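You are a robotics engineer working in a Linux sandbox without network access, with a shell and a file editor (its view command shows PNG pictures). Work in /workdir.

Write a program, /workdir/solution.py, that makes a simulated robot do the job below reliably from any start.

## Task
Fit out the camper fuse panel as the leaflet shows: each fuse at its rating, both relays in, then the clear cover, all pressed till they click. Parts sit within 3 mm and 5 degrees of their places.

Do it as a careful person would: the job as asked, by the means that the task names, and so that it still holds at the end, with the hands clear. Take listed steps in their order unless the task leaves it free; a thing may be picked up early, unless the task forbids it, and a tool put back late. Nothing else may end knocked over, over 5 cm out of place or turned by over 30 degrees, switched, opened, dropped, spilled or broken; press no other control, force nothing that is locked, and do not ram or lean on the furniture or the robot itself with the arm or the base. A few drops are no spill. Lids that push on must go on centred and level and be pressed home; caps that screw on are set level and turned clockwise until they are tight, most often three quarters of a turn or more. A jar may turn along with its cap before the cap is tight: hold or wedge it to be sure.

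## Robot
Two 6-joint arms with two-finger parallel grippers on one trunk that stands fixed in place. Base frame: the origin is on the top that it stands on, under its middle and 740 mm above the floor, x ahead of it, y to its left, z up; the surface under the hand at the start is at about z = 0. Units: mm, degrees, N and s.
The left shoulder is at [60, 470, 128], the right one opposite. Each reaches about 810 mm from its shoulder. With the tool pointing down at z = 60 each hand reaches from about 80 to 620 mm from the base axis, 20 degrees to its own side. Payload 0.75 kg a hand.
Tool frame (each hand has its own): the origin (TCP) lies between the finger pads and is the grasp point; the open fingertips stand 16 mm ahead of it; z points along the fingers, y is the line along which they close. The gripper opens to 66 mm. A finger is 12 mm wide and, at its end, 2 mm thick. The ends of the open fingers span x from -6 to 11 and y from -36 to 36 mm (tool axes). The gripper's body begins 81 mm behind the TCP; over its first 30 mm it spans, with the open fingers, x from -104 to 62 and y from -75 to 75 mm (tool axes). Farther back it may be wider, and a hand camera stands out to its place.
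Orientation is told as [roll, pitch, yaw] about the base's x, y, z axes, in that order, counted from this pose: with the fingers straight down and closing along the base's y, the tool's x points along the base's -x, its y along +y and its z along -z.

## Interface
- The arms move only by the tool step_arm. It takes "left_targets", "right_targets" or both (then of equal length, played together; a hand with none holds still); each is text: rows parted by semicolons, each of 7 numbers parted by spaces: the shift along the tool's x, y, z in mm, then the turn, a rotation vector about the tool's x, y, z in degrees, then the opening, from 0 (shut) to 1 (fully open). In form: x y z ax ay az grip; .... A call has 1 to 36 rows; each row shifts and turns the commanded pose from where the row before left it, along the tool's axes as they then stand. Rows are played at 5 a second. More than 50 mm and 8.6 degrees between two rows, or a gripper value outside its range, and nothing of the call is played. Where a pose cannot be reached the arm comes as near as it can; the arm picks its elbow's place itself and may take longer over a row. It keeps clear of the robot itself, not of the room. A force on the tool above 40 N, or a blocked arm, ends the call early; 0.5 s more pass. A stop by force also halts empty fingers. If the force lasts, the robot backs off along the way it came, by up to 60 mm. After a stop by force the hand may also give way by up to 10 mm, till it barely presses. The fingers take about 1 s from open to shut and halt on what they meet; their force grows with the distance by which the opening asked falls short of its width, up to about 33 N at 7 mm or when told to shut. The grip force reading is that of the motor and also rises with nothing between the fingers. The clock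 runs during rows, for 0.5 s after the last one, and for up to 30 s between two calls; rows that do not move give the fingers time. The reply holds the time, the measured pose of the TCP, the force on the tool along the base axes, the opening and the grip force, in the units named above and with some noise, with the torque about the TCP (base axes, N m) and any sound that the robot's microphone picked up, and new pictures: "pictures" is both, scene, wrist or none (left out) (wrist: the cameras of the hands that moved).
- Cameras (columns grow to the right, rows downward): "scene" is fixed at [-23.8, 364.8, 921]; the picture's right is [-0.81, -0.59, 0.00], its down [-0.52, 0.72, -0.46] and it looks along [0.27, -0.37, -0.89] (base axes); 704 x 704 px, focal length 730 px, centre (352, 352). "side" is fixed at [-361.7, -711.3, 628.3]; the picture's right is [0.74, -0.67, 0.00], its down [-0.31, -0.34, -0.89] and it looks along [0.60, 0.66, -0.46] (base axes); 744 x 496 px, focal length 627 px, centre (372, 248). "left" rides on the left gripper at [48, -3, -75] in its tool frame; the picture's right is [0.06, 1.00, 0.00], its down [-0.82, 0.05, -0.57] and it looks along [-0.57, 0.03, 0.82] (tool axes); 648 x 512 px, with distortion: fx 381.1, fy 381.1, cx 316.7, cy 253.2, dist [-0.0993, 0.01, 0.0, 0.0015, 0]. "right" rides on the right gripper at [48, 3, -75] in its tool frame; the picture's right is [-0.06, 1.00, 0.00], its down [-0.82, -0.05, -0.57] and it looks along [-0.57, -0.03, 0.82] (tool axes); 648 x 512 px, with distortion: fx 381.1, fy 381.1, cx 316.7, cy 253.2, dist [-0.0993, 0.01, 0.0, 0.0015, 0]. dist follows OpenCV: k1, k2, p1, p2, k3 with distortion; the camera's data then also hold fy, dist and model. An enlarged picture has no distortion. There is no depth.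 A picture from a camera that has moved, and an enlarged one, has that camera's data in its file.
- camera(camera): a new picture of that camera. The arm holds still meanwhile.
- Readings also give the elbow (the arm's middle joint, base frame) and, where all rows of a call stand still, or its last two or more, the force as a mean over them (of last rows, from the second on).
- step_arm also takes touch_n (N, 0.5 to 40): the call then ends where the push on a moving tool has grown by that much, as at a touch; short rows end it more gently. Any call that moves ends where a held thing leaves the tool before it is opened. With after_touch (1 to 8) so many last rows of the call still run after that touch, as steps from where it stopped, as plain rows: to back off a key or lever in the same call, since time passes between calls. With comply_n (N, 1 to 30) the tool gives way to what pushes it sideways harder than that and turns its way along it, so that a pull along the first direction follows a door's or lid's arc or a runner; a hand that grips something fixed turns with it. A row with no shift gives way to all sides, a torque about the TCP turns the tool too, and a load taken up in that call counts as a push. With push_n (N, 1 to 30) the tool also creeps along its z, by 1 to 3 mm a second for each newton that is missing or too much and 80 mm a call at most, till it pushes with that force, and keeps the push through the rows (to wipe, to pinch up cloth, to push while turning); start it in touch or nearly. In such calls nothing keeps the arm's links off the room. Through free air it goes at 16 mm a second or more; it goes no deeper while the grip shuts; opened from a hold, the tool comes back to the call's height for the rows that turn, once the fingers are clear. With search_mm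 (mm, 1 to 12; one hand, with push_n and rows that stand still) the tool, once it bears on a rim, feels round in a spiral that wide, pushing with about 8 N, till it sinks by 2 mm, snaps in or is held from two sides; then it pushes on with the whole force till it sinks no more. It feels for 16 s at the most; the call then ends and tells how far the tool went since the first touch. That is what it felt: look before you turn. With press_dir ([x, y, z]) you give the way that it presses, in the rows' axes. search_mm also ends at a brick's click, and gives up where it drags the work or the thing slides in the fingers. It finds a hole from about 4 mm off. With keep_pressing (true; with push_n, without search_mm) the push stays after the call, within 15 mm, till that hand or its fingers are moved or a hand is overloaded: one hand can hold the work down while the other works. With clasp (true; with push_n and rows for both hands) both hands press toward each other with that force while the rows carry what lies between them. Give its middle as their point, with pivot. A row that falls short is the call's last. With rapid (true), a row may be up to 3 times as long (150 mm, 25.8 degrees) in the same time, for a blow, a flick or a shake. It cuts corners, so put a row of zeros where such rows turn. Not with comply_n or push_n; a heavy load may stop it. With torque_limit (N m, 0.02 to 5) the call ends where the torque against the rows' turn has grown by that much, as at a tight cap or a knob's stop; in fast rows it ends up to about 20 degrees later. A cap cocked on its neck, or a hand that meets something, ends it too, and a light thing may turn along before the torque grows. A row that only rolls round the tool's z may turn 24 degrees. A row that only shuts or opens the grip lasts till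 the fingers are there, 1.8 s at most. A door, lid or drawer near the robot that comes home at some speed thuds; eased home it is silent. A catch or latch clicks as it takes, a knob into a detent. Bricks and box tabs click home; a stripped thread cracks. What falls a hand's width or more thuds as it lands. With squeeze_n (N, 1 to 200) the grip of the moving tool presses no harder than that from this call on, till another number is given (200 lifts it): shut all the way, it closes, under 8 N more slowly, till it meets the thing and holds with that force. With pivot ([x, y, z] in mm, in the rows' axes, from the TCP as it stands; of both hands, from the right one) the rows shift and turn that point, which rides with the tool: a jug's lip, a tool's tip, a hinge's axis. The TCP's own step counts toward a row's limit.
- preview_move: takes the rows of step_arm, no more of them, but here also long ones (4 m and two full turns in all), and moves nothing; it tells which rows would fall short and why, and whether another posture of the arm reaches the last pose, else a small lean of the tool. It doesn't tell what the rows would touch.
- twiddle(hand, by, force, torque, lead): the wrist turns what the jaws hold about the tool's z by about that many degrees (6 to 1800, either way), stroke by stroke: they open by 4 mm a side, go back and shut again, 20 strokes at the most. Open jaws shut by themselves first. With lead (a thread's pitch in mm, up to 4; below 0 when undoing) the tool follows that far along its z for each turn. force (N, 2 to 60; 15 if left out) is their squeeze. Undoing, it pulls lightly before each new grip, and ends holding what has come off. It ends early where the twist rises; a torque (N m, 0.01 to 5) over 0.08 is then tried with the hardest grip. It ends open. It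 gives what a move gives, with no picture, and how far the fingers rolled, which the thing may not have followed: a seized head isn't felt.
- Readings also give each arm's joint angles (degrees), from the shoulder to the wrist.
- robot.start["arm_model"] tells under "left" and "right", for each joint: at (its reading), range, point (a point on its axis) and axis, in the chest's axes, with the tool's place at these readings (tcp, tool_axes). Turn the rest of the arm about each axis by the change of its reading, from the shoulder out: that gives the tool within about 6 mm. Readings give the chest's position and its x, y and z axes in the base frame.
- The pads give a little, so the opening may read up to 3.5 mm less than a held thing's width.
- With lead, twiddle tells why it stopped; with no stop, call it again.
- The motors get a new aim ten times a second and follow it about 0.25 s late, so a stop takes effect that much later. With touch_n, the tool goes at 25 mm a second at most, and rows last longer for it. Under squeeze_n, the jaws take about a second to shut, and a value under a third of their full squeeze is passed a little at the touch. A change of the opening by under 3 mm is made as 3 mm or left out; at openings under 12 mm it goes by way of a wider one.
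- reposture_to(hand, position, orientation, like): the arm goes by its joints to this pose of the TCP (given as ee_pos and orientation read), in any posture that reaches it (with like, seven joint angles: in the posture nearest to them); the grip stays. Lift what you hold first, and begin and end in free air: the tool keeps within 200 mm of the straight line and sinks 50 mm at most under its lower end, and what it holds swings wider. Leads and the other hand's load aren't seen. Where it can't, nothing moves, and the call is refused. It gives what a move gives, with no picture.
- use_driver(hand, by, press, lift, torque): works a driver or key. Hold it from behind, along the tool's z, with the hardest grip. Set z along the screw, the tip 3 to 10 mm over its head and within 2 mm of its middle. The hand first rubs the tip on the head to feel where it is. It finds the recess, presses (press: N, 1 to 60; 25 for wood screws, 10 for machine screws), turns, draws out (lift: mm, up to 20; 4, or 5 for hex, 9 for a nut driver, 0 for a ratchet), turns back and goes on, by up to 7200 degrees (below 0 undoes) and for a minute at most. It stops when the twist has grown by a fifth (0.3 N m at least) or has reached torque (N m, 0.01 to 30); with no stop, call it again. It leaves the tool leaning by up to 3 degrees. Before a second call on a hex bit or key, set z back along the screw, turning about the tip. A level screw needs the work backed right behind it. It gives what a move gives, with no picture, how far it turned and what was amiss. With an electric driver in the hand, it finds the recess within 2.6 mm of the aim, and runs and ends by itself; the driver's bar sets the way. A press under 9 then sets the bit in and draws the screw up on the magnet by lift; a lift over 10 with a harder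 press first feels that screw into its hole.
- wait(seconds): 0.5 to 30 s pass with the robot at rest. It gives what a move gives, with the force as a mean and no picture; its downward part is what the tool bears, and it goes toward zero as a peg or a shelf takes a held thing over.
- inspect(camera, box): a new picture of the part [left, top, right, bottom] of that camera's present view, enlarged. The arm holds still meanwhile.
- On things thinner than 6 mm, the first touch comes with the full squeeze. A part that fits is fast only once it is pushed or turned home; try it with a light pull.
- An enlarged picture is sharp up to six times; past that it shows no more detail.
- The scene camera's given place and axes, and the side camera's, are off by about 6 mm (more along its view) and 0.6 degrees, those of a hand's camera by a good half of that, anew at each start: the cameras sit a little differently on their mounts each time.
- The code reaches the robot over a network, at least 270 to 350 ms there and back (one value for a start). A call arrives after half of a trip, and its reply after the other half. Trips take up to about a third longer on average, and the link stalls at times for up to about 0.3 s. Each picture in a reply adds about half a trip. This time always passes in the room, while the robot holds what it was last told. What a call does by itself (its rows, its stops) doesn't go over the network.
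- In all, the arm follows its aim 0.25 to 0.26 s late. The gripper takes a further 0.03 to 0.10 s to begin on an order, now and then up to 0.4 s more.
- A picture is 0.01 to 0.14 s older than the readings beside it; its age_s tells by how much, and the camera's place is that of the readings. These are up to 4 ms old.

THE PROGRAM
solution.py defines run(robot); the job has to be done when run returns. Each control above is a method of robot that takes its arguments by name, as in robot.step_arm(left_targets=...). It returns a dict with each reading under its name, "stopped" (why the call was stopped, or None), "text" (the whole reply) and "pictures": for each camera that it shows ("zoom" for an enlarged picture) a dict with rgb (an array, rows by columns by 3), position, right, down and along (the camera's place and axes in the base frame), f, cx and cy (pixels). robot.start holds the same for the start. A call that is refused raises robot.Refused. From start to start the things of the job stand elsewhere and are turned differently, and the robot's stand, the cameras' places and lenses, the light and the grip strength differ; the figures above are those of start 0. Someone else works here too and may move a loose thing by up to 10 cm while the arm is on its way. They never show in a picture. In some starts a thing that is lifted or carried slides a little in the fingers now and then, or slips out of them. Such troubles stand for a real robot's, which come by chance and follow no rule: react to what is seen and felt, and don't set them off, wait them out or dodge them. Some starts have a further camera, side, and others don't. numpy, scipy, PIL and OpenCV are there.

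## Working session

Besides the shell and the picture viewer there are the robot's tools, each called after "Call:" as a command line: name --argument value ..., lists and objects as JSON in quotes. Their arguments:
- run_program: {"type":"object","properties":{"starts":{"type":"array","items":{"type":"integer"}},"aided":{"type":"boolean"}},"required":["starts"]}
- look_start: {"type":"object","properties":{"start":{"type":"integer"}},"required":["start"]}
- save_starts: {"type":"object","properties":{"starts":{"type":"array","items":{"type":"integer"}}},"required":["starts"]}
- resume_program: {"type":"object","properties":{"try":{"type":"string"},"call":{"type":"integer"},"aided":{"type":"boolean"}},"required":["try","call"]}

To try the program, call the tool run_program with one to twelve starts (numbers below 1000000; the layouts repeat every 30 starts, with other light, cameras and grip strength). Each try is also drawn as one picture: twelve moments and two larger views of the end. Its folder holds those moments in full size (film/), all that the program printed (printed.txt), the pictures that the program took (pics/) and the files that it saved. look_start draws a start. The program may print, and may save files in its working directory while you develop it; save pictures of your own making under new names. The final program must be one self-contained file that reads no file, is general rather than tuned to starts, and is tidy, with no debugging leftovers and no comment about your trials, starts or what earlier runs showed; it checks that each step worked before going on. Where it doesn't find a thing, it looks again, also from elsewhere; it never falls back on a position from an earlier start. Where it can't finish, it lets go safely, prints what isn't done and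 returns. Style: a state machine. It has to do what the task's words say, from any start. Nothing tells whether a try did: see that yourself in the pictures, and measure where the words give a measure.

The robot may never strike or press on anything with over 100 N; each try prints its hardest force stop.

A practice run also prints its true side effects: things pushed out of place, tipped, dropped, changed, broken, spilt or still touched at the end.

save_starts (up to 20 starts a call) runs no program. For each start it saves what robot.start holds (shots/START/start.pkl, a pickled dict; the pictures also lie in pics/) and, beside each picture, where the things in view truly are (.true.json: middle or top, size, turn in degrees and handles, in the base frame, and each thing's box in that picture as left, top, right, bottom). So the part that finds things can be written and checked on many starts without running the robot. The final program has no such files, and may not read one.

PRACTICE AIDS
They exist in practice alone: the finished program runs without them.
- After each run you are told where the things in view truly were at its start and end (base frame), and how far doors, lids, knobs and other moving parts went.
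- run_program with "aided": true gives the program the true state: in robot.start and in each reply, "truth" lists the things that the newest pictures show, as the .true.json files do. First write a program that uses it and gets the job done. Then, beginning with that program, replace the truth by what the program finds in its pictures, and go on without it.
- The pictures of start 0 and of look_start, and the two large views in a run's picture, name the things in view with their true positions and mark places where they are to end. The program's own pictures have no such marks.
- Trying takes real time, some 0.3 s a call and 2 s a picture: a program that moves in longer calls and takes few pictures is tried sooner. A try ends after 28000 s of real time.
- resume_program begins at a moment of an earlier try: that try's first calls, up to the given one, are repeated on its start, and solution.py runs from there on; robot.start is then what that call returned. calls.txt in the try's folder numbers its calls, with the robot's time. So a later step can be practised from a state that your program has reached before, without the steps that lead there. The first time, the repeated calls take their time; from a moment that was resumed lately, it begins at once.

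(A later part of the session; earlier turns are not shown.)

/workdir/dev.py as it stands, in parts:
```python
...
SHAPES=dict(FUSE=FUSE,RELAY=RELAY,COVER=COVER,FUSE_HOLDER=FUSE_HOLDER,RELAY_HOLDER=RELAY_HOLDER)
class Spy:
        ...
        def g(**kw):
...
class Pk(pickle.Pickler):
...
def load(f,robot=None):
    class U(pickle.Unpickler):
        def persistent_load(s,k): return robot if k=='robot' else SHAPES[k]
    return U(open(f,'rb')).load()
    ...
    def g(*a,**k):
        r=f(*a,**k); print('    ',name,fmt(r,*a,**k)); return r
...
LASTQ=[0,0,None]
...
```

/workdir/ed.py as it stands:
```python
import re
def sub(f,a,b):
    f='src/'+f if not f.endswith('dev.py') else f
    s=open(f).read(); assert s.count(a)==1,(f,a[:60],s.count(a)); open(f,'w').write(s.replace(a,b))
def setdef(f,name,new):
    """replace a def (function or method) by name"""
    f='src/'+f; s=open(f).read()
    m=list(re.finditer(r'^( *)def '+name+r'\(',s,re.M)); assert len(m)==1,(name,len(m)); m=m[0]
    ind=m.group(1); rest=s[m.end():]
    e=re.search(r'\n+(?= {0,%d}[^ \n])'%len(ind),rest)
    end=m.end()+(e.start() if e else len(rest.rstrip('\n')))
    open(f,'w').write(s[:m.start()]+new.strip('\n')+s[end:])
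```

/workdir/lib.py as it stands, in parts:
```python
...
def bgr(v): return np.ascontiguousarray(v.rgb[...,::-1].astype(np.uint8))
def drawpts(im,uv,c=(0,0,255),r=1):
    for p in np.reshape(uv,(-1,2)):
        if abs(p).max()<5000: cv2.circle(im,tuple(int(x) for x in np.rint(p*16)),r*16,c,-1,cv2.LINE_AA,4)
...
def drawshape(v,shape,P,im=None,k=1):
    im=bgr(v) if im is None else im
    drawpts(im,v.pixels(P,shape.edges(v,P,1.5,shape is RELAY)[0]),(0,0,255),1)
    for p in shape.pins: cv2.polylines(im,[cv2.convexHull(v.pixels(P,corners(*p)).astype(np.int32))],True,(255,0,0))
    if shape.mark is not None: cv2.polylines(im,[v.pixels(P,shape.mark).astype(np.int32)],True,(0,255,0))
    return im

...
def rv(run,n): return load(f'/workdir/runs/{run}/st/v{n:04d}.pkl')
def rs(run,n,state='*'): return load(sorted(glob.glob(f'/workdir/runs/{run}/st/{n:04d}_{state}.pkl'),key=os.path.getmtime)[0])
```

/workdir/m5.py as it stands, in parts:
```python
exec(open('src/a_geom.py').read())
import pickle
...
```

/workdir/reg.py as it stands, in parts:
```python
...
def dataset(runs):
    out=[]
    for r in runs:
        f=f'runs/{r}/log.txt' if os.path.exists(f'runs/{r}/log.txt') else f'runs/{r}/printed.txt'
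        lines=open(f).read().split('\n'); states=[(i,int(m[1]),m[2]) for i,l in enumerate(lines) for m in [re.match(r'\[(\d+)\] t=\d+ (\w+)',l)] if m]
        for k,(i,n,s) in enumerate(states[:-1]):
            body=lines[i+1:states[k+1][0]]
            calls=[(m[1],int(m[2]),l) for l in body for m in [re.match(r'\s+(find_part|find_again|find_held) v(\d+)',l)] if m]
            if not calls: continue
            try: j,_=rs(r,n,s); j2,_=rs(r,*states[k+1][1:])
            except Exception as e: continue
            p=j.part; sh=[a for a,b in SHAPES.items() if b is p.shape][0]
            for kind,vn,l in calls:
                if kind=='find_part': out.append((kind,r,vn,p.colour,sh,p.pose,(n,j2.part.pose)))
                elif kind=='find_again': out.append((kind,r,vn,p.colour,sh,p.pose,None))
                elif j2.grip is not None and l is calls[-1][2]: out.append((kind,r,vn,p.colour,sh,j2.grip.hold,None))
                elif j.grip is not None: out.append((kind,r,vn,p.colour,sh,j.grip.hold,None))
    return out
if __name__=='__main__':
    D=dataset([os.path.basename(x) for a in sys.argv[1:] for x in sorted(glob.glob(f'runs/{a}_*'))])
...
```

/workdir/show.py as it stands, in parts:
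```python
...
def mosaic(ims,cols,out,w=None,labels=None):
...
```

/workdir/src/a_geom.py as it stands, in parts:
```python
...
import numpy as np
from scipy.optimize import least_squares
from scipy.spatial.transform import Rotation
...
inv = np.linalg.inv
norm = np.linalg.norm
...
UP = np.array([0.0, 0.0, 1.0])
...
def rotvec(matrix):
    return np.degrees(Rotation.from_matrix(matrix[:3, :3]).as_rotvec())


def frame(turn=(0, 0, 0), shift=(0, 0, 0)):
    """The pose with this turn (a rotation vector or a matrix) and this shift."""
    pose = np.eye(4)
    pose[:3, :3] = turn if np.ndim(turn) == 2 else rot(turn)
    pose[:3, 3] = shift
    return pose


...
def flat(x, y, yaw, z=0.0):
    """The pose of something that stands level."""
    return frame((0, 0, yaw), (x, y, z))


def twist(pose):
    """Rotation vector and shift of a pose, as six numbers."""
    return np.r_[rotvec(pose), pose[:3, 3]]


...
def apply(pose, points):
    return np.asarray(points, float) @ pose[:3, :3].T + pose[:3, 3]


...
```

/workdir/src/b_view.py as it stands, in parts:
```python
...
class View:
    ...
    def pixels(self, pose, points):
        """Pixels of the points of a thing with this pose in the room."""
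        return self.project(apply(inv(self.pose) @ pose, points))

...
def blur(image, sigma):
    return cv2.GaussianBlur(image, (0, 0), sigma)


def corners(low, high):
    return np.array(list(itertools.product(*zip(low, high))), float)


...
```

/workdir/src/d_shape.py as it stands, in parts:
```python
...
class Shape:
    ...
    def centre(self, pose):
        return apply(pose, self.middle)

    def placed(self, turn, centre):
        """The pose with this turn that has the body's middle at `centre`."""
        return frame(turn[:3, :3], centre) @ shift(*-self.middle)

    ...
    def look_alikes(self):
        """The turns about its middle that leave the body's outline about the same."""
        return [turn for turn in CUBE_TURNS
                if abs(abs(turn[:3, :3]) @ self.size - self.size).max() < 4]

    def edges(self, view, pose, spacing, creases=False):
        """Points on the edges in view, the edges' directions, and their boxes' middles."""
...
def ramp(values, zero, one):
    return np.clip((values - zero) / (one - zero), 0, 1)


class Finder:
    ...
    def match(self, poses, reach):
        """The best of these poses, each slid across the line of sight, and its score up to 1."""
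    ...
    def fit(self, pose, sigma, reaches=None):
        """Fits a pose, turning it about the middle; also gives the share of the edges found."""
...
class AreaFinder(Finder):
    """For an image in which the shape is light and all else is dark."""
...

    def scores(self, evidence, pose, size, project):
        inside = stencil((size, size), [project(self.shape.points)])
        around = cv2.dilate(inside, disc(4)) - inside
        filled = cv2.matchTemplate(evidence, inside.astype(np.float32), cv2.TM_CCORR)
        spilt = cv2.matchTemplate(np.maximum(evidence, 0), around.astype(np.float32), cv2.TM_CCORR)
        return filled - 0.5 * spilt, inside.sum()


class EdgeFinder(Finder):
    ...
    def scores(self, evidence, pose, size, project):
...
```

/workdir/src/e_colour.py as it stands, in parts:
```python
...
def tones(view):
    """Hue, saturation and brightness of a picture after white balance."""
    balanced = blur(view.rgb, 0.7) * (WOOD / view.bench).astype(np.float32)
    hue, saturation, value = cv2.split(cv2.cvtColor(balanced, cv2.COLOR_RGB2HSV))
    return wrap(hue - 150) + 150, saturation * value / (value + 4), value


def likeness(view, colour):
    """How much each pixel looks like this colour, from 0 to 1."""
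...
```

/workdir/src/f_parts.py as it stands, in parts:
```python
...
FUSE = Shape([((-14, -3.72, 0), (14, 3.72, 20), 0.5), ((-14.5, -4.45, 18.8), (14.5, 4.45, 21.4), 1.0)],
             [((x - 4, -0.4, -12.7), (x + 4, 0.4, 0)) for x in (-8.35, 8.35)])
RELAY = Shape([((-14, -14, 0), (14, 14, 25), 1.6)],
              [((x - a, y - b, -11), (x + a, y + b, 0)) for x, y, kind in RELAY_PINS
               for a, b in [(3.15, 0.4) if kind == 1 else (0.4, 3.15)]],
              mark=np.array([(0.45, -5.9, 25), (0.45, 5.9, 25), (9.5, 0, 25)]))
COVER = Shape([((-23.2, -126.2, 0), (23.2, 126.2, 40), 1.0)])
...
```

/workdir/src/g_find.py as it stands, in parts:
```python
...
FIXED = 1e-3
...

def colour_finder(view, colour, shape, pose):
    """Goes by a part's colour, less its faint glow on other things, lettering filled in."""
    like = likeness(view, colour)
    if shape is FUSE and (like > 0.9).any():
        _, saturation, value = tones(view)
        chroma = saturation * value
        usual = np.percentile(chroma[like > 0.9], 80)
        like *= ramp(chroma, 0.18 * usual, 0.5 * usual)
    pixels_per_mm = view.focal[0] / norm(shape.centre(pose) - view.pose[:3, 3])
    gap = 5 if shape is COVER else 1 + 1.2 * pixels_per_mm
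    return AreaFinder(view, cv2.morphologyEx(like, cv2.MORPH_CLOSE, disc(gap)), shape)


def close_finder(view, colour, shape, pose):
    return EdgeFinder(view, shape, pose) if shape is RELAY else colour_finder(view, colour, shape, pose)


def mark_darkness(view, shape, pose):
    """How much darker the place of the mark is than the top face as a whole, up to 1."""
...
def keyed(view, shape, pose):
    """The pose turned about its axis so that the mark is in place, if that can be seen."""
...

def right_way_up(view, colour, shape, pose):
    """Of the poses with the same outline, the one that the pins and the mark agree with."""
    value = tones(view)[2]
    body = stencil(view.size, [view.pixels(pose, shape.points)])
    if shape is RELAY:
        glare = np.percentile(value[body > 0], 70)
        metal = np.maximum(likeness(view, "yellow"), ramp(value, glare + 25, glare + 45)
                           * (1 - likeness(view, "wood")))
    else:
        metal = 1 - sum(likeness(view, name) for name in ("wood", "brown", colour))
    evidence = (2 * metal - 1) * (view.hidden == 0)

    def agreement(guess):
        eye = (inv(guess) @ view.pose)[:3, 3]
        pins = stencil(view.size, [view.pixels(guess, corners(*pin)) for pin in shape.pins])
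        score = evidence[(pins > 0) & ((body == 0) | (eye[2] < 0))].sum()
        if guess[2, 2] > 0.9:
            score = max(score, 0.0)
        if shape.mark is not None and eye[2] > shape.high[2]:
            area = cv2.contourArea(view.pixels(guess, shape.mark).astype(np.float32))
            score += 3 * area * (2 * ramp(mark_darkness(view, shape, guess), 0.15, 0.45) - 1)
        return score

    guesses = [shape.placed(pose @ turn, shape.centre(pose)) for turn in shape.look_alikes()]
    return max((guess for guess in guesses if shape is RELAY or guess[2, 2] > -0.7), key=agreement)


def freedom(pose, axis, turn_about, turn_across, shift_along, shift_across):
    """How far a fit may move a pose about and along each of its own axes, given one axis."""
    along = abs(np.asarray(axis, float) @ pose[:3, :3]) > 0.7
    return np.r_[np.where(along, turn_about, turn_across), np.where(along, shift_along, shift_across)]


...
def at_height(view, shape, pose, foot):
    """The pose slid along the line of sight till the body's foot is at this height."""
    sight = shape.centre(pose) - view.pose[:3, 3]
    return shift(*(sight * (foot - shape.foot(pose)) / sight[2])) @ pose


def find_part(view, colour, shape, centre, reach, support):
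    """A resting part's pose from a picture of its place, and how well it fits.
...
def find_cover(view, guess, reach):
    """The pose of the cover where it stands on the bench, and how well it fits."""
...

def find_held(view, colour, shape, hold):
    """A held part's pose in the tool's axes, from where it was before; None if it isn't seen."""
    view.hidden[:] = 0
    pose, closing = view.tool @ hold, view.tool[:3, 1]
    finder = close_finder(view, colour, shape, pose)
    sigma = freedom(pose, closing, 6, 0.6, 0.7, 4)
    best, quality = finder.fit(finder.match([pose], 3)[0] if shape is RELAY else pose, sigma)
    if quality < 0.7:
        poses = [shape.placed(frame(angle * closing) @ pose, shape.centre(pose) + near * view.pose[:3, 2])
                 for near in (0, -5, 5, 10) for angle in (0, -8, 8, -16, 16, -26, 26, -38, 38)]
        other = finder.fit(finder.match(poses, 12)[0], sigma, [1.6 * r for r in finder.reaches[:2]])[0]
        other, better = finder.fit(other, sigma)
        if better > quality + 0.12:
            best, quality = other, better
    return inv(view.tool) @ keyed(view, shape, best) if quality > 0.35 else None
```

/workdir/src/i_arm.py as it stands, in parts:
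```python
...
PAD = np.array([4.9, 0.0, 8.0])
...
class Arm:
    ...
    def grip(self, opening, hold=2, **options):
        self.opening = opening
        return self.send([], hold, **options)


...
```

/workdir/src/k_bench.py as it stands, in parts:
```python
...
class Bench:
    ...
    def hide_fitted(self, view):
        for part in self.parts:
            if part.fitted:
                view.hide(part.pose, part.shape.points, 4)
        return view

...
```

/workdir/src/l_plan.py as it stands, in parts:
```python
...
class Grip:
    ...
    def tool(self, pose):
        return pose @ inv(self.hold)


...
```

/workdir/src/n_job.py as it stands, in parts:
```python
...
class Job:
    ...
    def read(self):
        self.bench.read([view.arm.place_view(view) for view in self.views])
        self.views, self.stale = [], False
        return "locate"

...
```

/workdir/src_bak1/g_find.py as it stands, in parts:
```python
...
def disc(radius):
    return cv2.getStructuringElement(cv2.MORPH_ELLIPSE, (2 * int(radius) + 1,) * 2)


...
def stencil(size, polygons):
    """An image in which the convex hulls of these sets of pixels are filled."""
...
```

View /workdir/v/a.png

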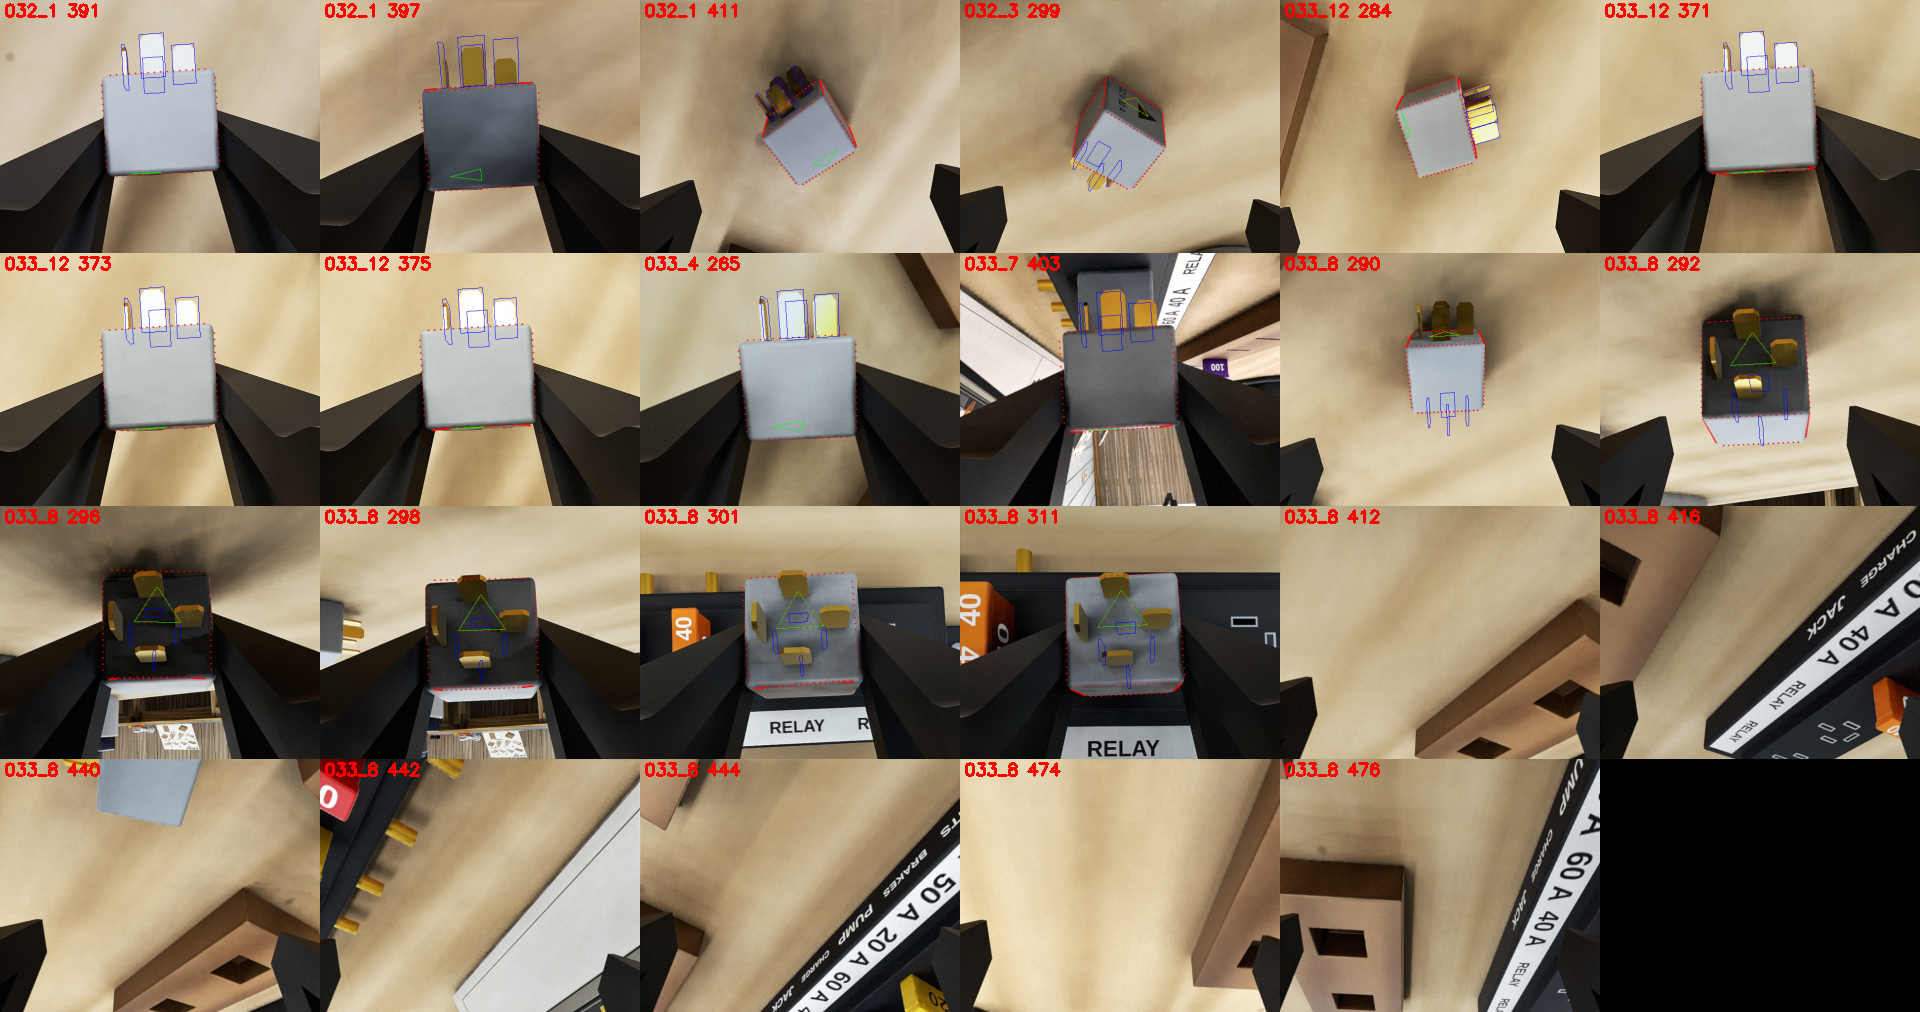

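```bash
cd /workdir && cat > t39.py <<'E'
from t38 import *
ims=[]
for kind,r,vn,pose in pickle.load(open('rel.pkl','rb')):
    if (r,vn) in (('033_start4',377),('032_start4',346),('033_start7',293),('033_start7',413)):
        v=rv(r,vn); ims+=[bgr(v),drawshape(v,RELAY,pose)]; print(pose)
mosaic(ims,4,'v/a.png',450)
E
python t39.py; python sm.py 033_start4 | tail -3
```

```text
[[  -0.87    0.      0.5   291.73]
 [  -0.5    -0.     -0.87 -271.04]
 [   0.     -1.      0.     14.  ]
 [   0.      0.      0.      1.  ]]
[[  -0.85    0.      0.53  219.04]
 [  -0.53   -0.     -0.85 -427.02]
 [   0.     -1.      0.     14.  ]
 [   0.      0.      0.      1.  ]]
[[  0.11  -0.     0.99 146.67]
 [ -0.99   0.     0.11 -94.03]
 [ -0.    -1.    -0.    14.  ]
 [  0.     0.     0.     1.  ]]
[[   1.      0.01   -0.01  399.95]
 [  -0.01    1.      0.01 -197.84]
 [   0.01   -0.01    1.     36.95]
 [   0.      0.      0.      1.  ]]
second relay t=746: LOC351 q.63 r0>0/4.2S PIC353 SET365 LOC375 q.76 r55>-35/2.7 PIC377 <<EXC Halted ['pick:1915', 'go:1738', 'travel:1619'] [ 259.37 -461.46   54.85] 41.9>> REC378 SUR379 LOC399 q.78 r55>-35/2.7 PIC402 STOP LOC412 q.82 r55>-35/2.7 PIC414 slip(5d,3mm) slip(6d,3mm) INS428 seek(0.7,0.7,z6.5) PRE439 snap h-0.5/F27
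cover t=985: LOC456 q.85 r10>10/0.1 PIC458 q.98 slip(1d,3mm) INS469 snap slip(2d,3mm) seek(0.4,1.6,z0.7) PRE483 h-0.2/F22
 t=1067: FIN496
```

View /workdir/v/a.png

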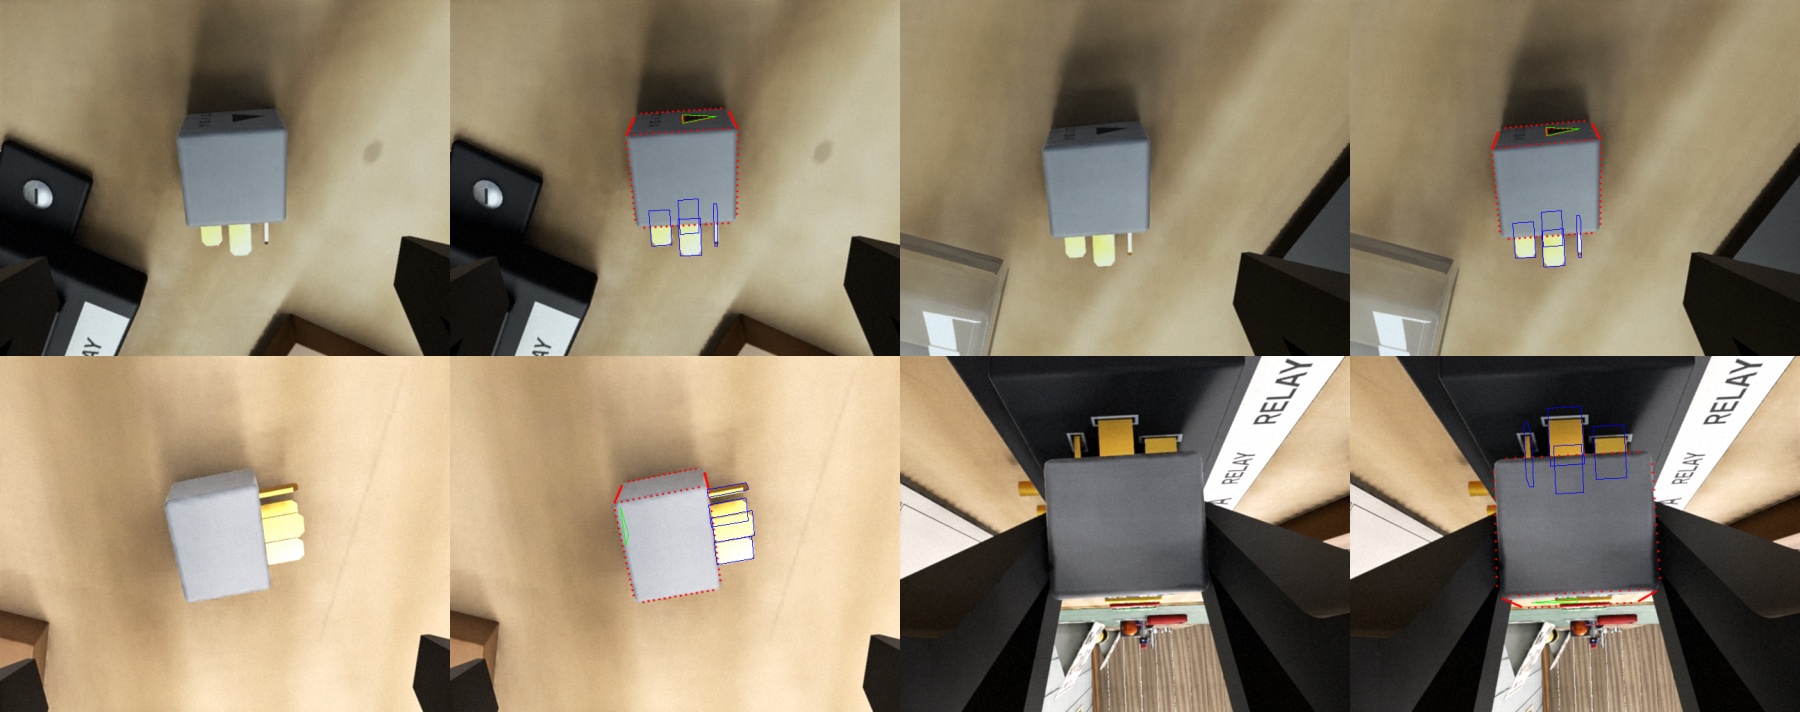

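```bash
cd /workdir && python - <<'E'
from ed import *
setdef('g_find.py','right_way_up','''
def metal_evidence(view, colour, shape, body):
    """For each pixel, whether it shows a pin: from -1 to 1, and 0 behind a finger."""
    if shape is RELAY:
        green = blur(view.rgb[..., 1], 0.7)
        ring = cv2.dilate(body, np.ones((9, 9)), iterations=int(np.sqrt(body.sum()) / 10) + 1) > body
        usual = np.percentile(green[ring], 70) if ring.any() else 255
        metal = np.maximum(likeness(view, "brass"), ramp(green, usual + 15, usual + 35)
                           * ramp(green, 180, 210) * (body == 0))
    else:
        metal = 1 - sum(likeness(view, name) for name in ("wood", "brown", colour))
    return (2 * metal - 1) * (view.hidden == 0)


def right_way_up(view, colour, shape, pose, margin=0.0):
    """Of the poses with the same outline, the one that the pins and the mark agree with.

    With a margin (mm squared), the given pose stands unless another is better by that much.
    """
    body = stencil(view.size, [view.pixels(pose, shape.points)])
    evidence = metal_evidence(view, colour, shape, body)
    pixels_per_mm = view.focal[0] / norm(shape.centre(pose) - view.pose[:3, 3])

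    def agreement(guess):
        eye = (inv(guess) @ view.pose)[:3, 3]
        pins = stencil(view.size, [view.pixels(guess, corners(*pin)) for pin in shape.pins])
        score = evidence[(pins > 0) & ((body == 0) | (eye[2] < 0))].sum()
        if guess[2, 2] > 0.9:
            score = max(score, 0.0)
        if shape.mark is not None and eye[2] > shape.high[2]:
            mark = stencil(view.size, [view.pixels(guess, shape.mark)]) > 0
            darkness = ramp(mark_darkness(view, shape, guess), 0.15, 0.45)
            score += 3 * (2 * darkness * (evidence[mark] < 0) - 1).sum()
        return score / pixels_per_mm ** 2

    guesses = [shape.placed(pose @ turn, shape.centre(pose)) for turn in shape.look_alikes()]
    best = max((guess for guess in guesses if shape is RELAY or guess[2, 2] > -0.7), key=agreement)
    return pose if margin and agreement(best) < max(agreement(pose) + margin, 10) else best
''')
E
cat > t38.py <<'E'
from reg import *
import inspect
src=open('src/g_find.py').read(); a=src.index('def right_way_up'); b=src.index('    best = max((guess for guess in guesses if shape is RELAY')
exec(src[a:b].replace('def right_way_up','def scores')+'    return guesses,np.array([agreement(g) for g in guesses])\n')
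if __name__=='__main__':
  ims=[];L=[];M=[]
  for kind,r,vn,pose in pickle.load(open('rel.pkl','rb')):
    if r=='033_start8' and vn>400: continue
    v=rv(r,vn); G,T=scores(v,'grey',RELAY,pose); i=[k for k,g in enumerate(G) if abs(g-pose).max()<1e-3][0]; cur=T[i]; T[i]=-1e9; k=T.argmax()
    oth=max(t for t,g in zip(T,G) if g[:3,2]@pose[:3,2]<.9)
    if kind=='find_part': M.append(int(cur-oth))
    if cur-T[k]<15: 
        print(kind,r,vn,int(cur),int(T[k]),int(oth),'same axis' if G[k][:3,2]@pose[:3,2]>.9 else 'OTHER')
  print(sorted(M))
E
time python t38.py
```

```text
find_held 032_start1 394 62 51 11 same axis
find_held 032_start1 397 38 52 -13 same axis
find_part 032_start1 411 124 202 -77 same axis
find_part 032_start3 299 -69 117 -104 same axis
find_held 033_start11 378 -2 6 6 OTHER
find_held 033_start7 403 64 74 20 same axis
find_held 033_start7 413 15 18 18 OTHER
find_part 033_start8 290 -56 203 203 OTHER
find_again 033_start8 292 80 152 152 OTHER
find_held 033_start8 296 -126 20 20 OTHER
find_held 033_start8 298 -219 29 29 OTHER
find_held 033_start8 301 -222 19 19 OTHER
find_held 033_start8 311 -212 43 43 OTHER
[-260, 34, 201, 202, 204, 205, 206, 208, 208, 208, 208, 209, 209, 209, 211, 211, 212, 214, 214, 216, 217, 218, 221, 222, 223, 225, 227, 233, 234, 237, 240, 242, 246, 261, 265, 279, 289, 293, 297, 301, 301, 308, 310, 313, 317, 320, 324, 326, 328, 329, 330, 337, 346, 350, 352]
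real	0m12.745s
user	0m11.683s
sys	0m1.315s
```

```bash
cd /workdir && cat > t40.py <<'E'
from reg import *
for d in sorted(glob.glob('runs/03[23]_*')+glob.glob('runs/024_*')):
    r=os.path.basename(d)
    fs=sorted(glob.glob(d+'/st/[0-9]*.pkl'),key=os.path.getmtime)
    for a,b in zip(fs,fs[1:]):
        if a.endswith('carry.pkl'):
            j,_=load(a); k,_=load(b)
            if not (j.grip and k.grip): continue
            D=k.grip.hold@inv(j.grip.hold); mv=apply(D,PAD)-PAD; ro=rotvec(D)
            if norm(mv)>1.6 or norm(ro)>3.5: print(r,a[-14:-10],j.part.name,'tool shift',mv,'rot',ro,'down in tool',-j.arm.pose[2,:3])
E
python t40.py
```

```text
024_start15 0433 second relay tool shift [-0.53 -0.01 -2.16] rot [-0.27 -8.3   0.38] down in tool [ 0.82 -0.01  0.58]
032_start0 0412 second relay tool shift [ 1.46  0.86 -2.43] rot [-1.86 -0.22 -1.21] down in tool [0.81 0.02 0.58]
032_start1 0307 first relay tool shift [-0.22  0.07 -3.12] rot [-0.6  -9.62 -0.5 ] down in tool [0.83 0.   0.56]
032_start1 0390 second relay tool shift [2.43 0.05 3.96] rot [-0.1  18.46  0.14] down in tool [-0.57 -0.01  0.82]
032_start3 0186 60 A fuse tool shift [ 0.8  -0.16 -0.91] rot [1.42 3.65 0.52] down in tool [-0.33 -0.    0.94]
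032_start4 0047 30 A fuse tool shift [-0.73  0.02  1.5 ] rot [ 1.03  1.36 -0.02] down in tool [-0.  0.  1.]
033_start10 0322 first relay tool shift [ 1.17  0.36 -0.3 ] rot [-1.75  4.07 -0.21] down in tool [0.7  0.   0.72]
033_start10 0397 second relay tool shift [ 0.55 -0.36 -0.88] rot [1.49 3.48 1.51] down in tool [0.71 0.01 0.71]
033_start11 0049 30 A fuse tool shift [ 1.04 -0.3  -1.77] rot [-0.75 -0.61 -0.3 ] down in tool [-0.01  0.01  1.  ]
033_start11 0360 second relay tool shift [-0.47 -0.37 -0.07] rot [ 1.88 -3.    1.01] down in tool [-0.56 -0.    0.83]
033_start4 0173 60 A fuse tool shift [ 1.07 -0.46 -1.45] rot [0.81 3.52 0.3 ] down in tool [-0.35  0.01  0.94]
033_start4 0290 first relay tool shift [ 0.45  0.   -4.75] rot [  0.13 -10.3    0.44] down in tool [0.71 0.02 0.7 ]
033_start4 0423 second relay tool shift [ 0.36 -0.06 -2.5 ] rot [-0.12 -4.92  0.22] down in tool [0.82 0.   0.57]
033_start4 0465 cover tool shift [ 2.89 -0.33  0.66] rot [ 0.71 -1.13 -0.24] down in tool [0.17 0.   0.99]
033_start5 0052 30 A fuse tool shift [-0.51 -0.03 -0.43] rot [-1.3   4.46  0.21] down in tool [-0.01 -0.01  1.  ]
033_start6 0187 60 A fuse tool shift [-0.09  0.04  1.97] rot [-0.1   3.9   0.15] down in tool [-0.31  0.01  0.95]
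033_start7 0399 second relay tool shift [-0.47 -0.06 -1.19] rot [ 0.67 -4.55  0.49] down in tool [-0.57 -0.01  0.82]
033_start8 0174 60 A fuse tool shift [-1.57  0.13  2.32] rot [ 0.02  3.62 -0.17] down in tool [0.33 0.01 0.94]
033_start8 0273 first relay tool shift [-0.52 -0.1   5.06] rot [-0.21 -2.17  0.3 ] down in tool [-0.01 -0.01  1.  ]
033_start8 0297 first relay tool shift [-1.01 -0.07 -0.56] rot [ 2.49 -3.37 -1.31] down in tool [ 0.7  -0.01  0.71]
```

```bash
cd /workdir && python - <<'E'
from ed import *
setdef('g_find.py','colour_finder','''
def colour_finder(view, colour, shape, pose):
    """Goes by a part's colour, less its faint glow on other things, lettering and glare filled in."""
    like = likeness(view, colour)
    if shape is FUSE and (like > 0.9).any():
        _, saturation, value = tones(view)
        chroma = saturation * value
        usual = np.percentile(chroma[like > 0.9], 80)
        like *= ramp(chroma, 0.18 * usual, 0.5 * usual)
    pixels_per_mm = view.focal[0] / norm(shape.centre(pose) - view.pose[:3, 3])
    like = cv2.morphologyEx(like, cv2.MORPH_CLOSE, disc(5 if shape is COVER else 1 + 1.2 * pixels_per_mm))
    if shape is FUSE:
        filled = binary_fill_holes(like > 0.4).astype(np.uint8)
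        like = np.maximum(like, cv2.erode(filled, disc(2)))
    return AreaFinder(view, like, shape)
''')
sub('a_geom.py','from scipy.optimize','from scipy.ndimage import binary_fill_holes\nfrom scipy.optimize')
setdef('g_find.py','find_again','''
def rechecked(view, colour, shape, pose):
    """A relay's pose turned over or round, if this picture plainly shows it so."""
    return keyed(view, shape, right_way_up(view, colour, shape, pose, 60)) if shape is RELAY else pose


def find_again(view, colour, shape, pose):
    """A part's pose from the hand that is about to take it; None if it isn't there."""
    if shape is COVER:
        pose, quality = find_cover(view, pose, 12)
        return pose if quality > 0.35 else None
    finder = close_finder(view, colour, shape, pose)
    best, least, foot = None, 0.85, shape.foot(pose)
    for yaw in (0, -5, 5, -10, 10):
        guess, fill = finder.match([shape.placed(flat(0, 0, yaw) @ pose, shape.centre(pose))], 12)
        guess, quality = finder.fit(at_height(view, shape, guess, foot), freedom(guess, UP, 4, FIXED, 2, 4))
        if fill + quality > least:
            best, least = guess, fill + quality + 0.03
    if best is None:
        return None
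    best = at_height(view, shape, best, np.clip(shape.foot(best), foot - 3, foot + 3))
    return rechecked(view, colour, shape, best)
''')
setdef('g_find.py','find_held','''
def find_held(view, colour, shape, hold):
    """A held part's pose in the tool's axes, from where it was before; None if it isn't seen."""
    pose, closing = view.tool @ hold, view.tool[:3, 1]
    whole = copy.copy(view)
    whole.hidden = np.zeros_like(view.hidden)
    finder = close_finder(whole, colour, shape, pose)
    sigma = freedom(pose, closing, 6, 0.6, 0.7, 4)
    if shape is COVER:
        sigma[4] = FIXED  # its ends are seen too poorly to tell of a shift along it
    best, quality = finder.fit(finder.match([pose], 3)[0] if shape is RELAY else pose, sigma)
    if quality < 0.7:
        if shape is COVER:
            poses = [shape.placed(frame(angle * closing) @ pose, shape.centre(pose) + rise * UP)
                     for rise in (0, -5, 5, -10) for angle in (0, -4, 4, -9, 9, -15, 15)]
            other = finder.match(poses, 0)[0]
        else:
            poses = [shape.placed(frame(angle * closing) @ pose, shape.centre(pose) + near * view.pose[:3, 2])
                     for near in (0, -5, 5, 10) for angle in (0, -8, 8, -16, 16, -26, 26, -38, 38)]
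            other = finder.match(poses, 12)[0]
        other = finder.fit(other, sigma, [1.6 * reach for reach in finder.reaches[:2]])[0]
        other, better = finder.fit(other, sigma)
        if better > quality + 0.12:
            best, quality = other, better
    return inv(view.tool) @ rechecked(view, colour, shape, best) if quality > 0.35 else None
''')
E
cat > t41.py <<'E'
from reg import *
old={}
for f in sorted(glob.glob('/workdir/src_bak2/[a-g]_*.py')): exec(compile(open(f).read(),f,'exec'),old)
D=pickle.load(open('reg.pkl','rb')); kinds=sys.argv[1].split(','); shs=sys.argv[2].split(',')
n=0
for kind,r,vn,colour,sh,P,ex in D:
    if kind not in kinds or sh not in shs or (r=='033_start8' and vn>380) or (r=='033_start10' and vn>434): continue
    v=rv(r,vn); n+=1
    if kind=='find_part':
        j,_=rs(r,ex[0],'locate'); j.bench.hide_fitted(v); c=SHAPES[sh].centre(P)
        a,qa=find_part(v,colour,SHAPES[sh],c,28,j.bench.support); b,qb=old[kind](v,colour,old[sh],c,28,j.bench.support)
        d=twist(inv(b)@a)
        if sh=='FUSE' and abs(d[2])>90: d=twist(inv(b)@a@flat(0,0,180))
        if abs(qa-qb)>.05 or abs(d).max()>1: print(kind,r,vn,colour,round(qb,2),round(qa,2),d)
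        continue
    a=globals()[kind](v,colour,SHAPES[sh],P); q=LASTQ[:2]; b=old[kind](rv(r,vn),colour,old[sh],P)
    f=lambda x:None if x is None else twist(inv(P)@x)
    if a is None or b is None or abs(twist(inv(a)@b)).max()>.8: print(kind,r,vn,colour,'old',f(b),'new',f(a),np.round(q,2))
print(n)
E
python t41.py find_again,find_held FUSE,RELAY,COVER | cut -c1-190
```

```text
find_held 032_start0 216 blue old [ 0.01 -0.05  0.03  0.02  0.02  0.02] new [ 1.17 -0.09  0.1  -0.18 -0.45 -0.58] [0.71 0.78]
find_again 032_start0 404 grey old [ 0.   -0.2  -0.   -0.21  1.08 -1.19] new [-0.   -0.18 -0.   -0.22  1.18 -0.11] [0.52 0.67]
find_held 032_start0 460 clear old [-0.35 -0.05 -0.    0.01  2.75 -0.11] new [-0.35 -0.    0.   -0.01 -0.12 -0.09] [0.79 0.18]
find_held 032_start1 109 red old [-0.01  0.56 -0.92 -0.37  1.11  0.94] new [ 4.49 -0.78  0.85  0.05  0.06 -0.29] [0.78 0.79]
find_again 032_start1 213 blue old [-0.    0.    0.36  0.03 -1.54 -6.1 ] new [-0.    0.    0.36  0.07 -1.19 -3.  ] [0.49 0.54]
find_held 032_start1 233 blue old [10.51  0.66 -0.39 -0.23  2.54  0.46] new [-3.21  0.27 -0.31 -0.02 -2.27  0.82] [1.   0.83]
find_held 032_start1 280 orange old [-1.21  0.01  0.08 -0.05 -0.21  0.82] new [-0.26  0.25 -0.02  0.1  -0.68 -0.33] [0.87 0.74]
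find_again 032_start1 299 grey old [-0.    0.2   0.   -0.54  0.97  0.3 ] new [-0.    0.36 -0.   -0.59  0.94  1.13] [0.76 0.87]
find_held 032_start3 51 green old [-0.    0.02 -0.   -0.    0.    0.01] new [-0.58 -0.9   1.16  0.24 -0.45 -0.46] [0.81 0.55]
find_held 032_start3 187 blue old [ 2.57 -0.75 -0.02  0.26  0.9  -0.39] new [ 0.   -1.19  0.03  0.46 -0.02 -0.66] [0.81 0.59]
find_held 032_start3 199 blue old [-3.25  0.4  -0.22 -0.41 -0.95 -1.36] new [-3.63  0.56 -0.3  -0.29 -0.82  0.03] [0.93 0.59]
find_held 032_start3 232 orange old [-0.01 -0.03 -0.01  0.01  0.   -0.01] new [-0.57  0.22  0.11 -0.24  0.26 -1.  ] [0.91 0.67]
find_held 032_start3 505 clear old [-0.56  0.02  0.   -0.02 -8.04 -0.46] new [-0.24  0.   -0.    0.   -0.08 -0.05] [0.8  0.14]
find_held 032_start4 138 yellow old [-0.    0.    0.01  0.   -0.   -0.  ] new [ 1.23  0.19 -0.19  0.14 -0.45 -0.6 ] [0.79 0.78]
find_held 032_start4 159 yellow old [-2.14 -0.34  0.68  0.19 -2.08  1.07] new [-2.01 -2.35  2.04  0.77 -2.28  0.88] [0.77 0.78]
find_held 032_start4 258 orange old [-4.3   0.4  -0.68 -0.06 -0.28  0.03] new [-7.59 -1.39 -1.71  0.25  0.99 -3.06] [0.71 0.72]
find_again 033_start10 185 blue old [-0.    0.   -0.08 -2.09  0.68  6.64] new [-0.    0.   -0.08 -2.1  -0.68  3.  ] [1.  0.8]
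find_held 033_start11 102 red old [ 2.14  0.47 -1.31 -0.32  1.81  1.94] new [ 3.81 -0.05 -0.86  0.05  1.05  0.64] [0.84 0.75]
find_held 033_start11 188 blue old [ 1.59  0.41 -0.36 -0.24  0.65  0.46] new [ 5.99 -0.5  -0.11  0.05  2.16  0.66] [1.   0.58]
find_held 033_start11 198 blue old [-2.18  0.32 -0.19 -0.28  0.73  1.08] new [-3.23  0.63 -0.3  -0.38  0.37  1.09] [0.97 0.92]
find_again 033_start11 283 grey old [-0.    0.08  0.    0.64  1.74 -0.1 ] new [-0.    0.6  -0.    0.56  1.71  0.85] [0.82 0.66]
find_held 033_start11 420 clear old [-0.25  1.18 -0.   -0.64 -0.91  0.06] new [-0.26  0.32  0.   -0.18 -0.09  0.06] [0.77 0.11]
find_held 033_start11 432 clear old [  0.46   0.13  -0.08   0.11 -11.21   5.25] new [ 0.46  0.02 -0.08  0.19  0.29  5.35] [0.72 0.09]
find_held 033_start11 446 clear old [-1.86  0.05 -0.11  0.11 -8.84  7.99] new [-1.66  0.   -0.07  0.11 -0.38  7.92] [0.81 0.08]
find_held 033_start11 455 clear old [-12.04  -0.04   0.09   0.49 -13.68  16.2 ] new [-4.1   0.35  3.28  2.09 -0.76  9.32] [0.37 0.08]
find_held 033_start11 464 clear old None new None [0.04 0.08]
find_held 033_start11 474 clear old None new None [0.04 0.05]
find_held 033_start11 486 clear old None new None [0.03 0.06]
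find_held 033_start12 50 green old [ 0.01  0.07 -0.04 -0.01 -0.   -0.01] new [ 0.97 -0.19  0.06  0.33 -0.51 -1.22] [0.88 0.67]
find_held 033_start12 117 red old [ 5.51  0.78 -0.64 -0.25  1.72  1.42] new [ 6.51 -0.26  0.16  0.19  1.36  0.8 ] [0.81 0.74]
find_again 033_start12 185 blue old [ 0.    0.    0.43 -1.18 -1.92  5.97] new [ 0.    0.    0.43 -1.19 -1.95  3.  ] [1.   0.66]
find_held 033_start12 192 blue old [ 0.06 -1.04  0.18  0.33  0.02 -0.03] new [ 0.    0.05 -0.01 -0.02  0.   -0.  ] [0.46 0.9 ]
find_held 033_start12 450 clear old [-0.29  0.27  0.   -0.15  1.39  0.07] new [-0.28  1.77 -0.   -0.99 -0.1  -0.02] [0.85 0.13]
find_held 033_start4 104 red old [ 0.66 -0.32 -0.26  0.04  0.19  0.1 ] new [-0.21 -0.31 -0.26 -0.15  0.67 -0.7 ] [0.83 0.75]
find_held 033_start4 174 blue old [ 1.02 -0.35 -0.24  0.12  0.47 -0.06] new [-0.43 -0.49 -0.19  0.14 -0.01  0.07] [0.85 0.58]
find_held 033_start4 185 blue old [-0.02 -0.06 -0.08 -0.01 -0.12 -0.48] new [ 0.29  0.4  -0.21 -0.27 -0.24 -1.52] [0.76 0.58]
find_again 033_start4 405 grey old [ 0.   -0.52 -0.    0.08  1.02 -0.26] new [-0.    1.19  0.   -0.63  1.12 -0.65] [0.63 0.76]
find_again 033_start4 416 grey old [-0.   -3.04  0.    1.03  2.8   0.09] new [ 0.    0.82  0.   -1.21 -0.27  7.03] [0.43 0.7 ]
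find_held 033_start4 466 clear old [-0.59  0.5   0.08 -0.23  2.62  0.01] new [-0.59  2.67  0.07 -1.37 -0.21 -0.01] [0.64 0.09]
find_held 033_start4 480 clear old [-1.88  1.12 -0.37 -0.53 -2.41  3.15] new [-2.07  1.06 -0.4  -0.51 -0.72  3.17] [0.66 0.07]
find_again 033_start5 177 blue old None new [-0.   -0.    0.3  -0.02 -1.05 -3.  ] [0.47 0.53]
find_again 033_start5 183 blue old [ -0.    -0.    -0.14  -1.48  -2.21 -10.  ] new [-0.   -0.   -0.12 -1.57 -1.42 -3.  ] [0.74 0.54]
find_again 033_start5 196 blue old None new [-0.    0.   -0.15 -1.28 -1.62 -3.  ] [0.46 0.53]
find_again 033_start5 200 blue old None new [-0.   -0.   -0.2  -0.66 -0.9  -3.  ] [0.5  0.53]
find_again 033_start5 204 blue old [-0.   -0.   -0.1  -1.15 -1.51 -8.45] new [-0.   -0.   -0.11 -1.24 -0.94 -3.  ] [0.45 0.53]
find_again 033_start5 217 blue old None new [-0.   -0.   -0.16 -0.8  -1.17 -3.  ] [0.42 0.51]
find_again 033_start5 222 blue old None new [-0.    0.   -0.14 -1.   -1.06 -3.  ] [0.47 0.52]
find_again 033_start5 227 blue old None new [-0.   -0.   -0.1  -1.12 -1.05 -3.  ] [0.47 0.53]
find_again 033_start5 232 blue old None new [-0.    0.   -0.2  -1.18 -1.13 -3.  ] [0.48 0.52]
find_again 033_start5 236 blue old None new [-0.   -0.   -0.35 -0.68 -0.65 -3.  ] [0.47 0.51]
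find_again 033_start5 240 blue old None new [-0.    0.   -0.22 -1.06 -1.13 -3.  ] [0.49 0.52]
find_again 033_start5 246 blue old None new [-0.    0.   -0.17 -0.78 -0.87 -3.  ] [0.5  0.54]
find_again 033_start5 250 blue old None new [-0.    0.   -0.18 -0.92 -1.05 -3.  ] [0.51 0.53]
find_again 033_start5 255 blue old None new [-0.    0.   -0.45 -1.15 -1.01 -3.  ] [0.47 0.52]
find_held 033_start6 188 blue old [-3.36 -0.07 -0.04  0.03 -1.2   0.09] new [-6.19  0.26  0.01 -0.08 -2.17  0.22] [1.   0.94]
find_held 033_start6 247 orange old [-0.6   0.59  0.16 -0.15 -0.09  0.48] new [ 0.4   0.79  0.11  0.   -0.58 -0.72] [0.89 0.73]
find_held 033_start6 411 clear old [-0.78  0.11 -0.3   0.26  1.13  3.15] new [-0.76  1.   -0.3  -0.23 -0.26  3.16] [0.63 0.09]
find_held 033_start7 95 red old [ 0.26 -0.18  0.19  0.1  -0.45 -0.42] new [ 1.32  0.12 -0.11  0.18 -0.83 -0.95] [0.9  0.78]
find_again 033_start7 177 blue old [-0.   -0.    0.04  0.92 -0.69 -6.88] new [-0.   -0.    0.04  0.91 -0.17 -3.  ] [0.45 0.5 ]
find_again 033_start7 188 blue old [ -0.     0.     0.22   0.8   -6.02 -16.22] new [-0.    0.    0.18 -4.14 -3.92 -3.  ] [0.62 0.6 ]
find_held 033_start8 104 red old [ 0.57  1.7  -1.01 -0.44 -0.46 -0.71] new [ 1.16  0.24 -0.17  0.13 -0.77 -1.45] [0.79 0.73]
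find_held 033_start8 133 yellow old [-0.   -0.01  0.    0.    0.    0.  ] new [-1.12  0.26 -0.06 -0.05 -0.24 -0.32] [0.84 0.77]
find_held 033_start8 178 blue old [ 0.01  0.01 -0.02 -0.   -0.   -0.  ] new [ 3.29  0.22 -0.18  0.12 -0.82 -1.05] [0.75 0.77]
find_held 033_start8 190 blue old [ 0.16  0.41 -0.24 -0.25 -0.43 -0.26] new [-1.61  0.47 -0.3   0.25  0.05  0.34] [0.75 0.77]
find_again 033_start8 292 grey old [-0.31  0.    0.    0.3  -0.09 -0.31] new [127.12 127.12  -0.35   0.3    0.05  24.69] [0.26 0.63]
find_held 033_start8 296 grey old [ 2.21  0.14 -0.1  -0.03  0.83  0.2 ] new [-126.2  -125.99   -2.28    0.04   -0.14   25.18] [0.73 0.87]
find_held 033_start8 298 grey old [ 0.92  2.1   1.6  -1.43  0.23 -1.07] new [-124.   -127.51    1.3    -0.51   -0.15   23.91] [0.57 0.85]
find_held 033_start8 301 grey old [-0.62 -2.69  1.36  1.    0.14 -0.87] new [124.12 127.09   2.28  -0.17   0.4   24.1 ] [0.43 0.81]
find_held 033_start8 311 grey old [-3.74  4.5  -0.38 -3.08 -1.59  3.32] new [-127.15 -126.31    9.12   -1.12    0.04   28.19] [0.74 0.8 ]
597
```

```bash
cd /workdir && cat > t42.py <<'E'
from reg import *
old={}
for f in sorted(glob.glob('/workdir/src_bak2/[a-g]_*.py')): exec(compile(open(f).read(),f,'exec'),old)
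D={(d[1],d[2]):d for d in pickle.load(open('reg.pkl','rb'))}
ims=[]
for key in [('032_start1',109),('032_start1',233),('032_start4',258),('033_start11',188),('033_start8',178),('033_start12',50),('033_start4',416),('033_start7',188)]:
    kind,r,vn,colour,sh,P,ex=D[key]; v=rv(r,vn)
    a=globals()[kind](v,colour,SHAPES[sh],P); b=old[kind](rv(r,vn),colour,old[sh],P)
    if kind=='find_held': a,b=v.tool@a,v.tool@b
    im=bgr(v); drawpts(im,v.pixels(b,SHAPES[sh].edges(v,b,1.5,sh=='RELAY')[0]),(255,0,255),2); drawpts(im,v.pixels(a,SHAPES[sh].edges(v,a,1.5,sh=='RELAY')[0]),(0,255,0),2)
    c=v.pixels(a,SHAPES[sh].middle).astype(int); crop=lambda x:cv2.getRectSubPix(x,(400,360),(int(c[0]),int(c[1])))
    m=colour_finder(v,colour,SHAPES[sh],a).image
    ims+=[crop(im),crop(cv2.cvtColor((m*255).astype(np.uint8),cv2.COLOR_GRAY2BGR))]
mosaic(ims,4,'v/a.png',400)
E
python t42.py
```

```text
(no output)
```

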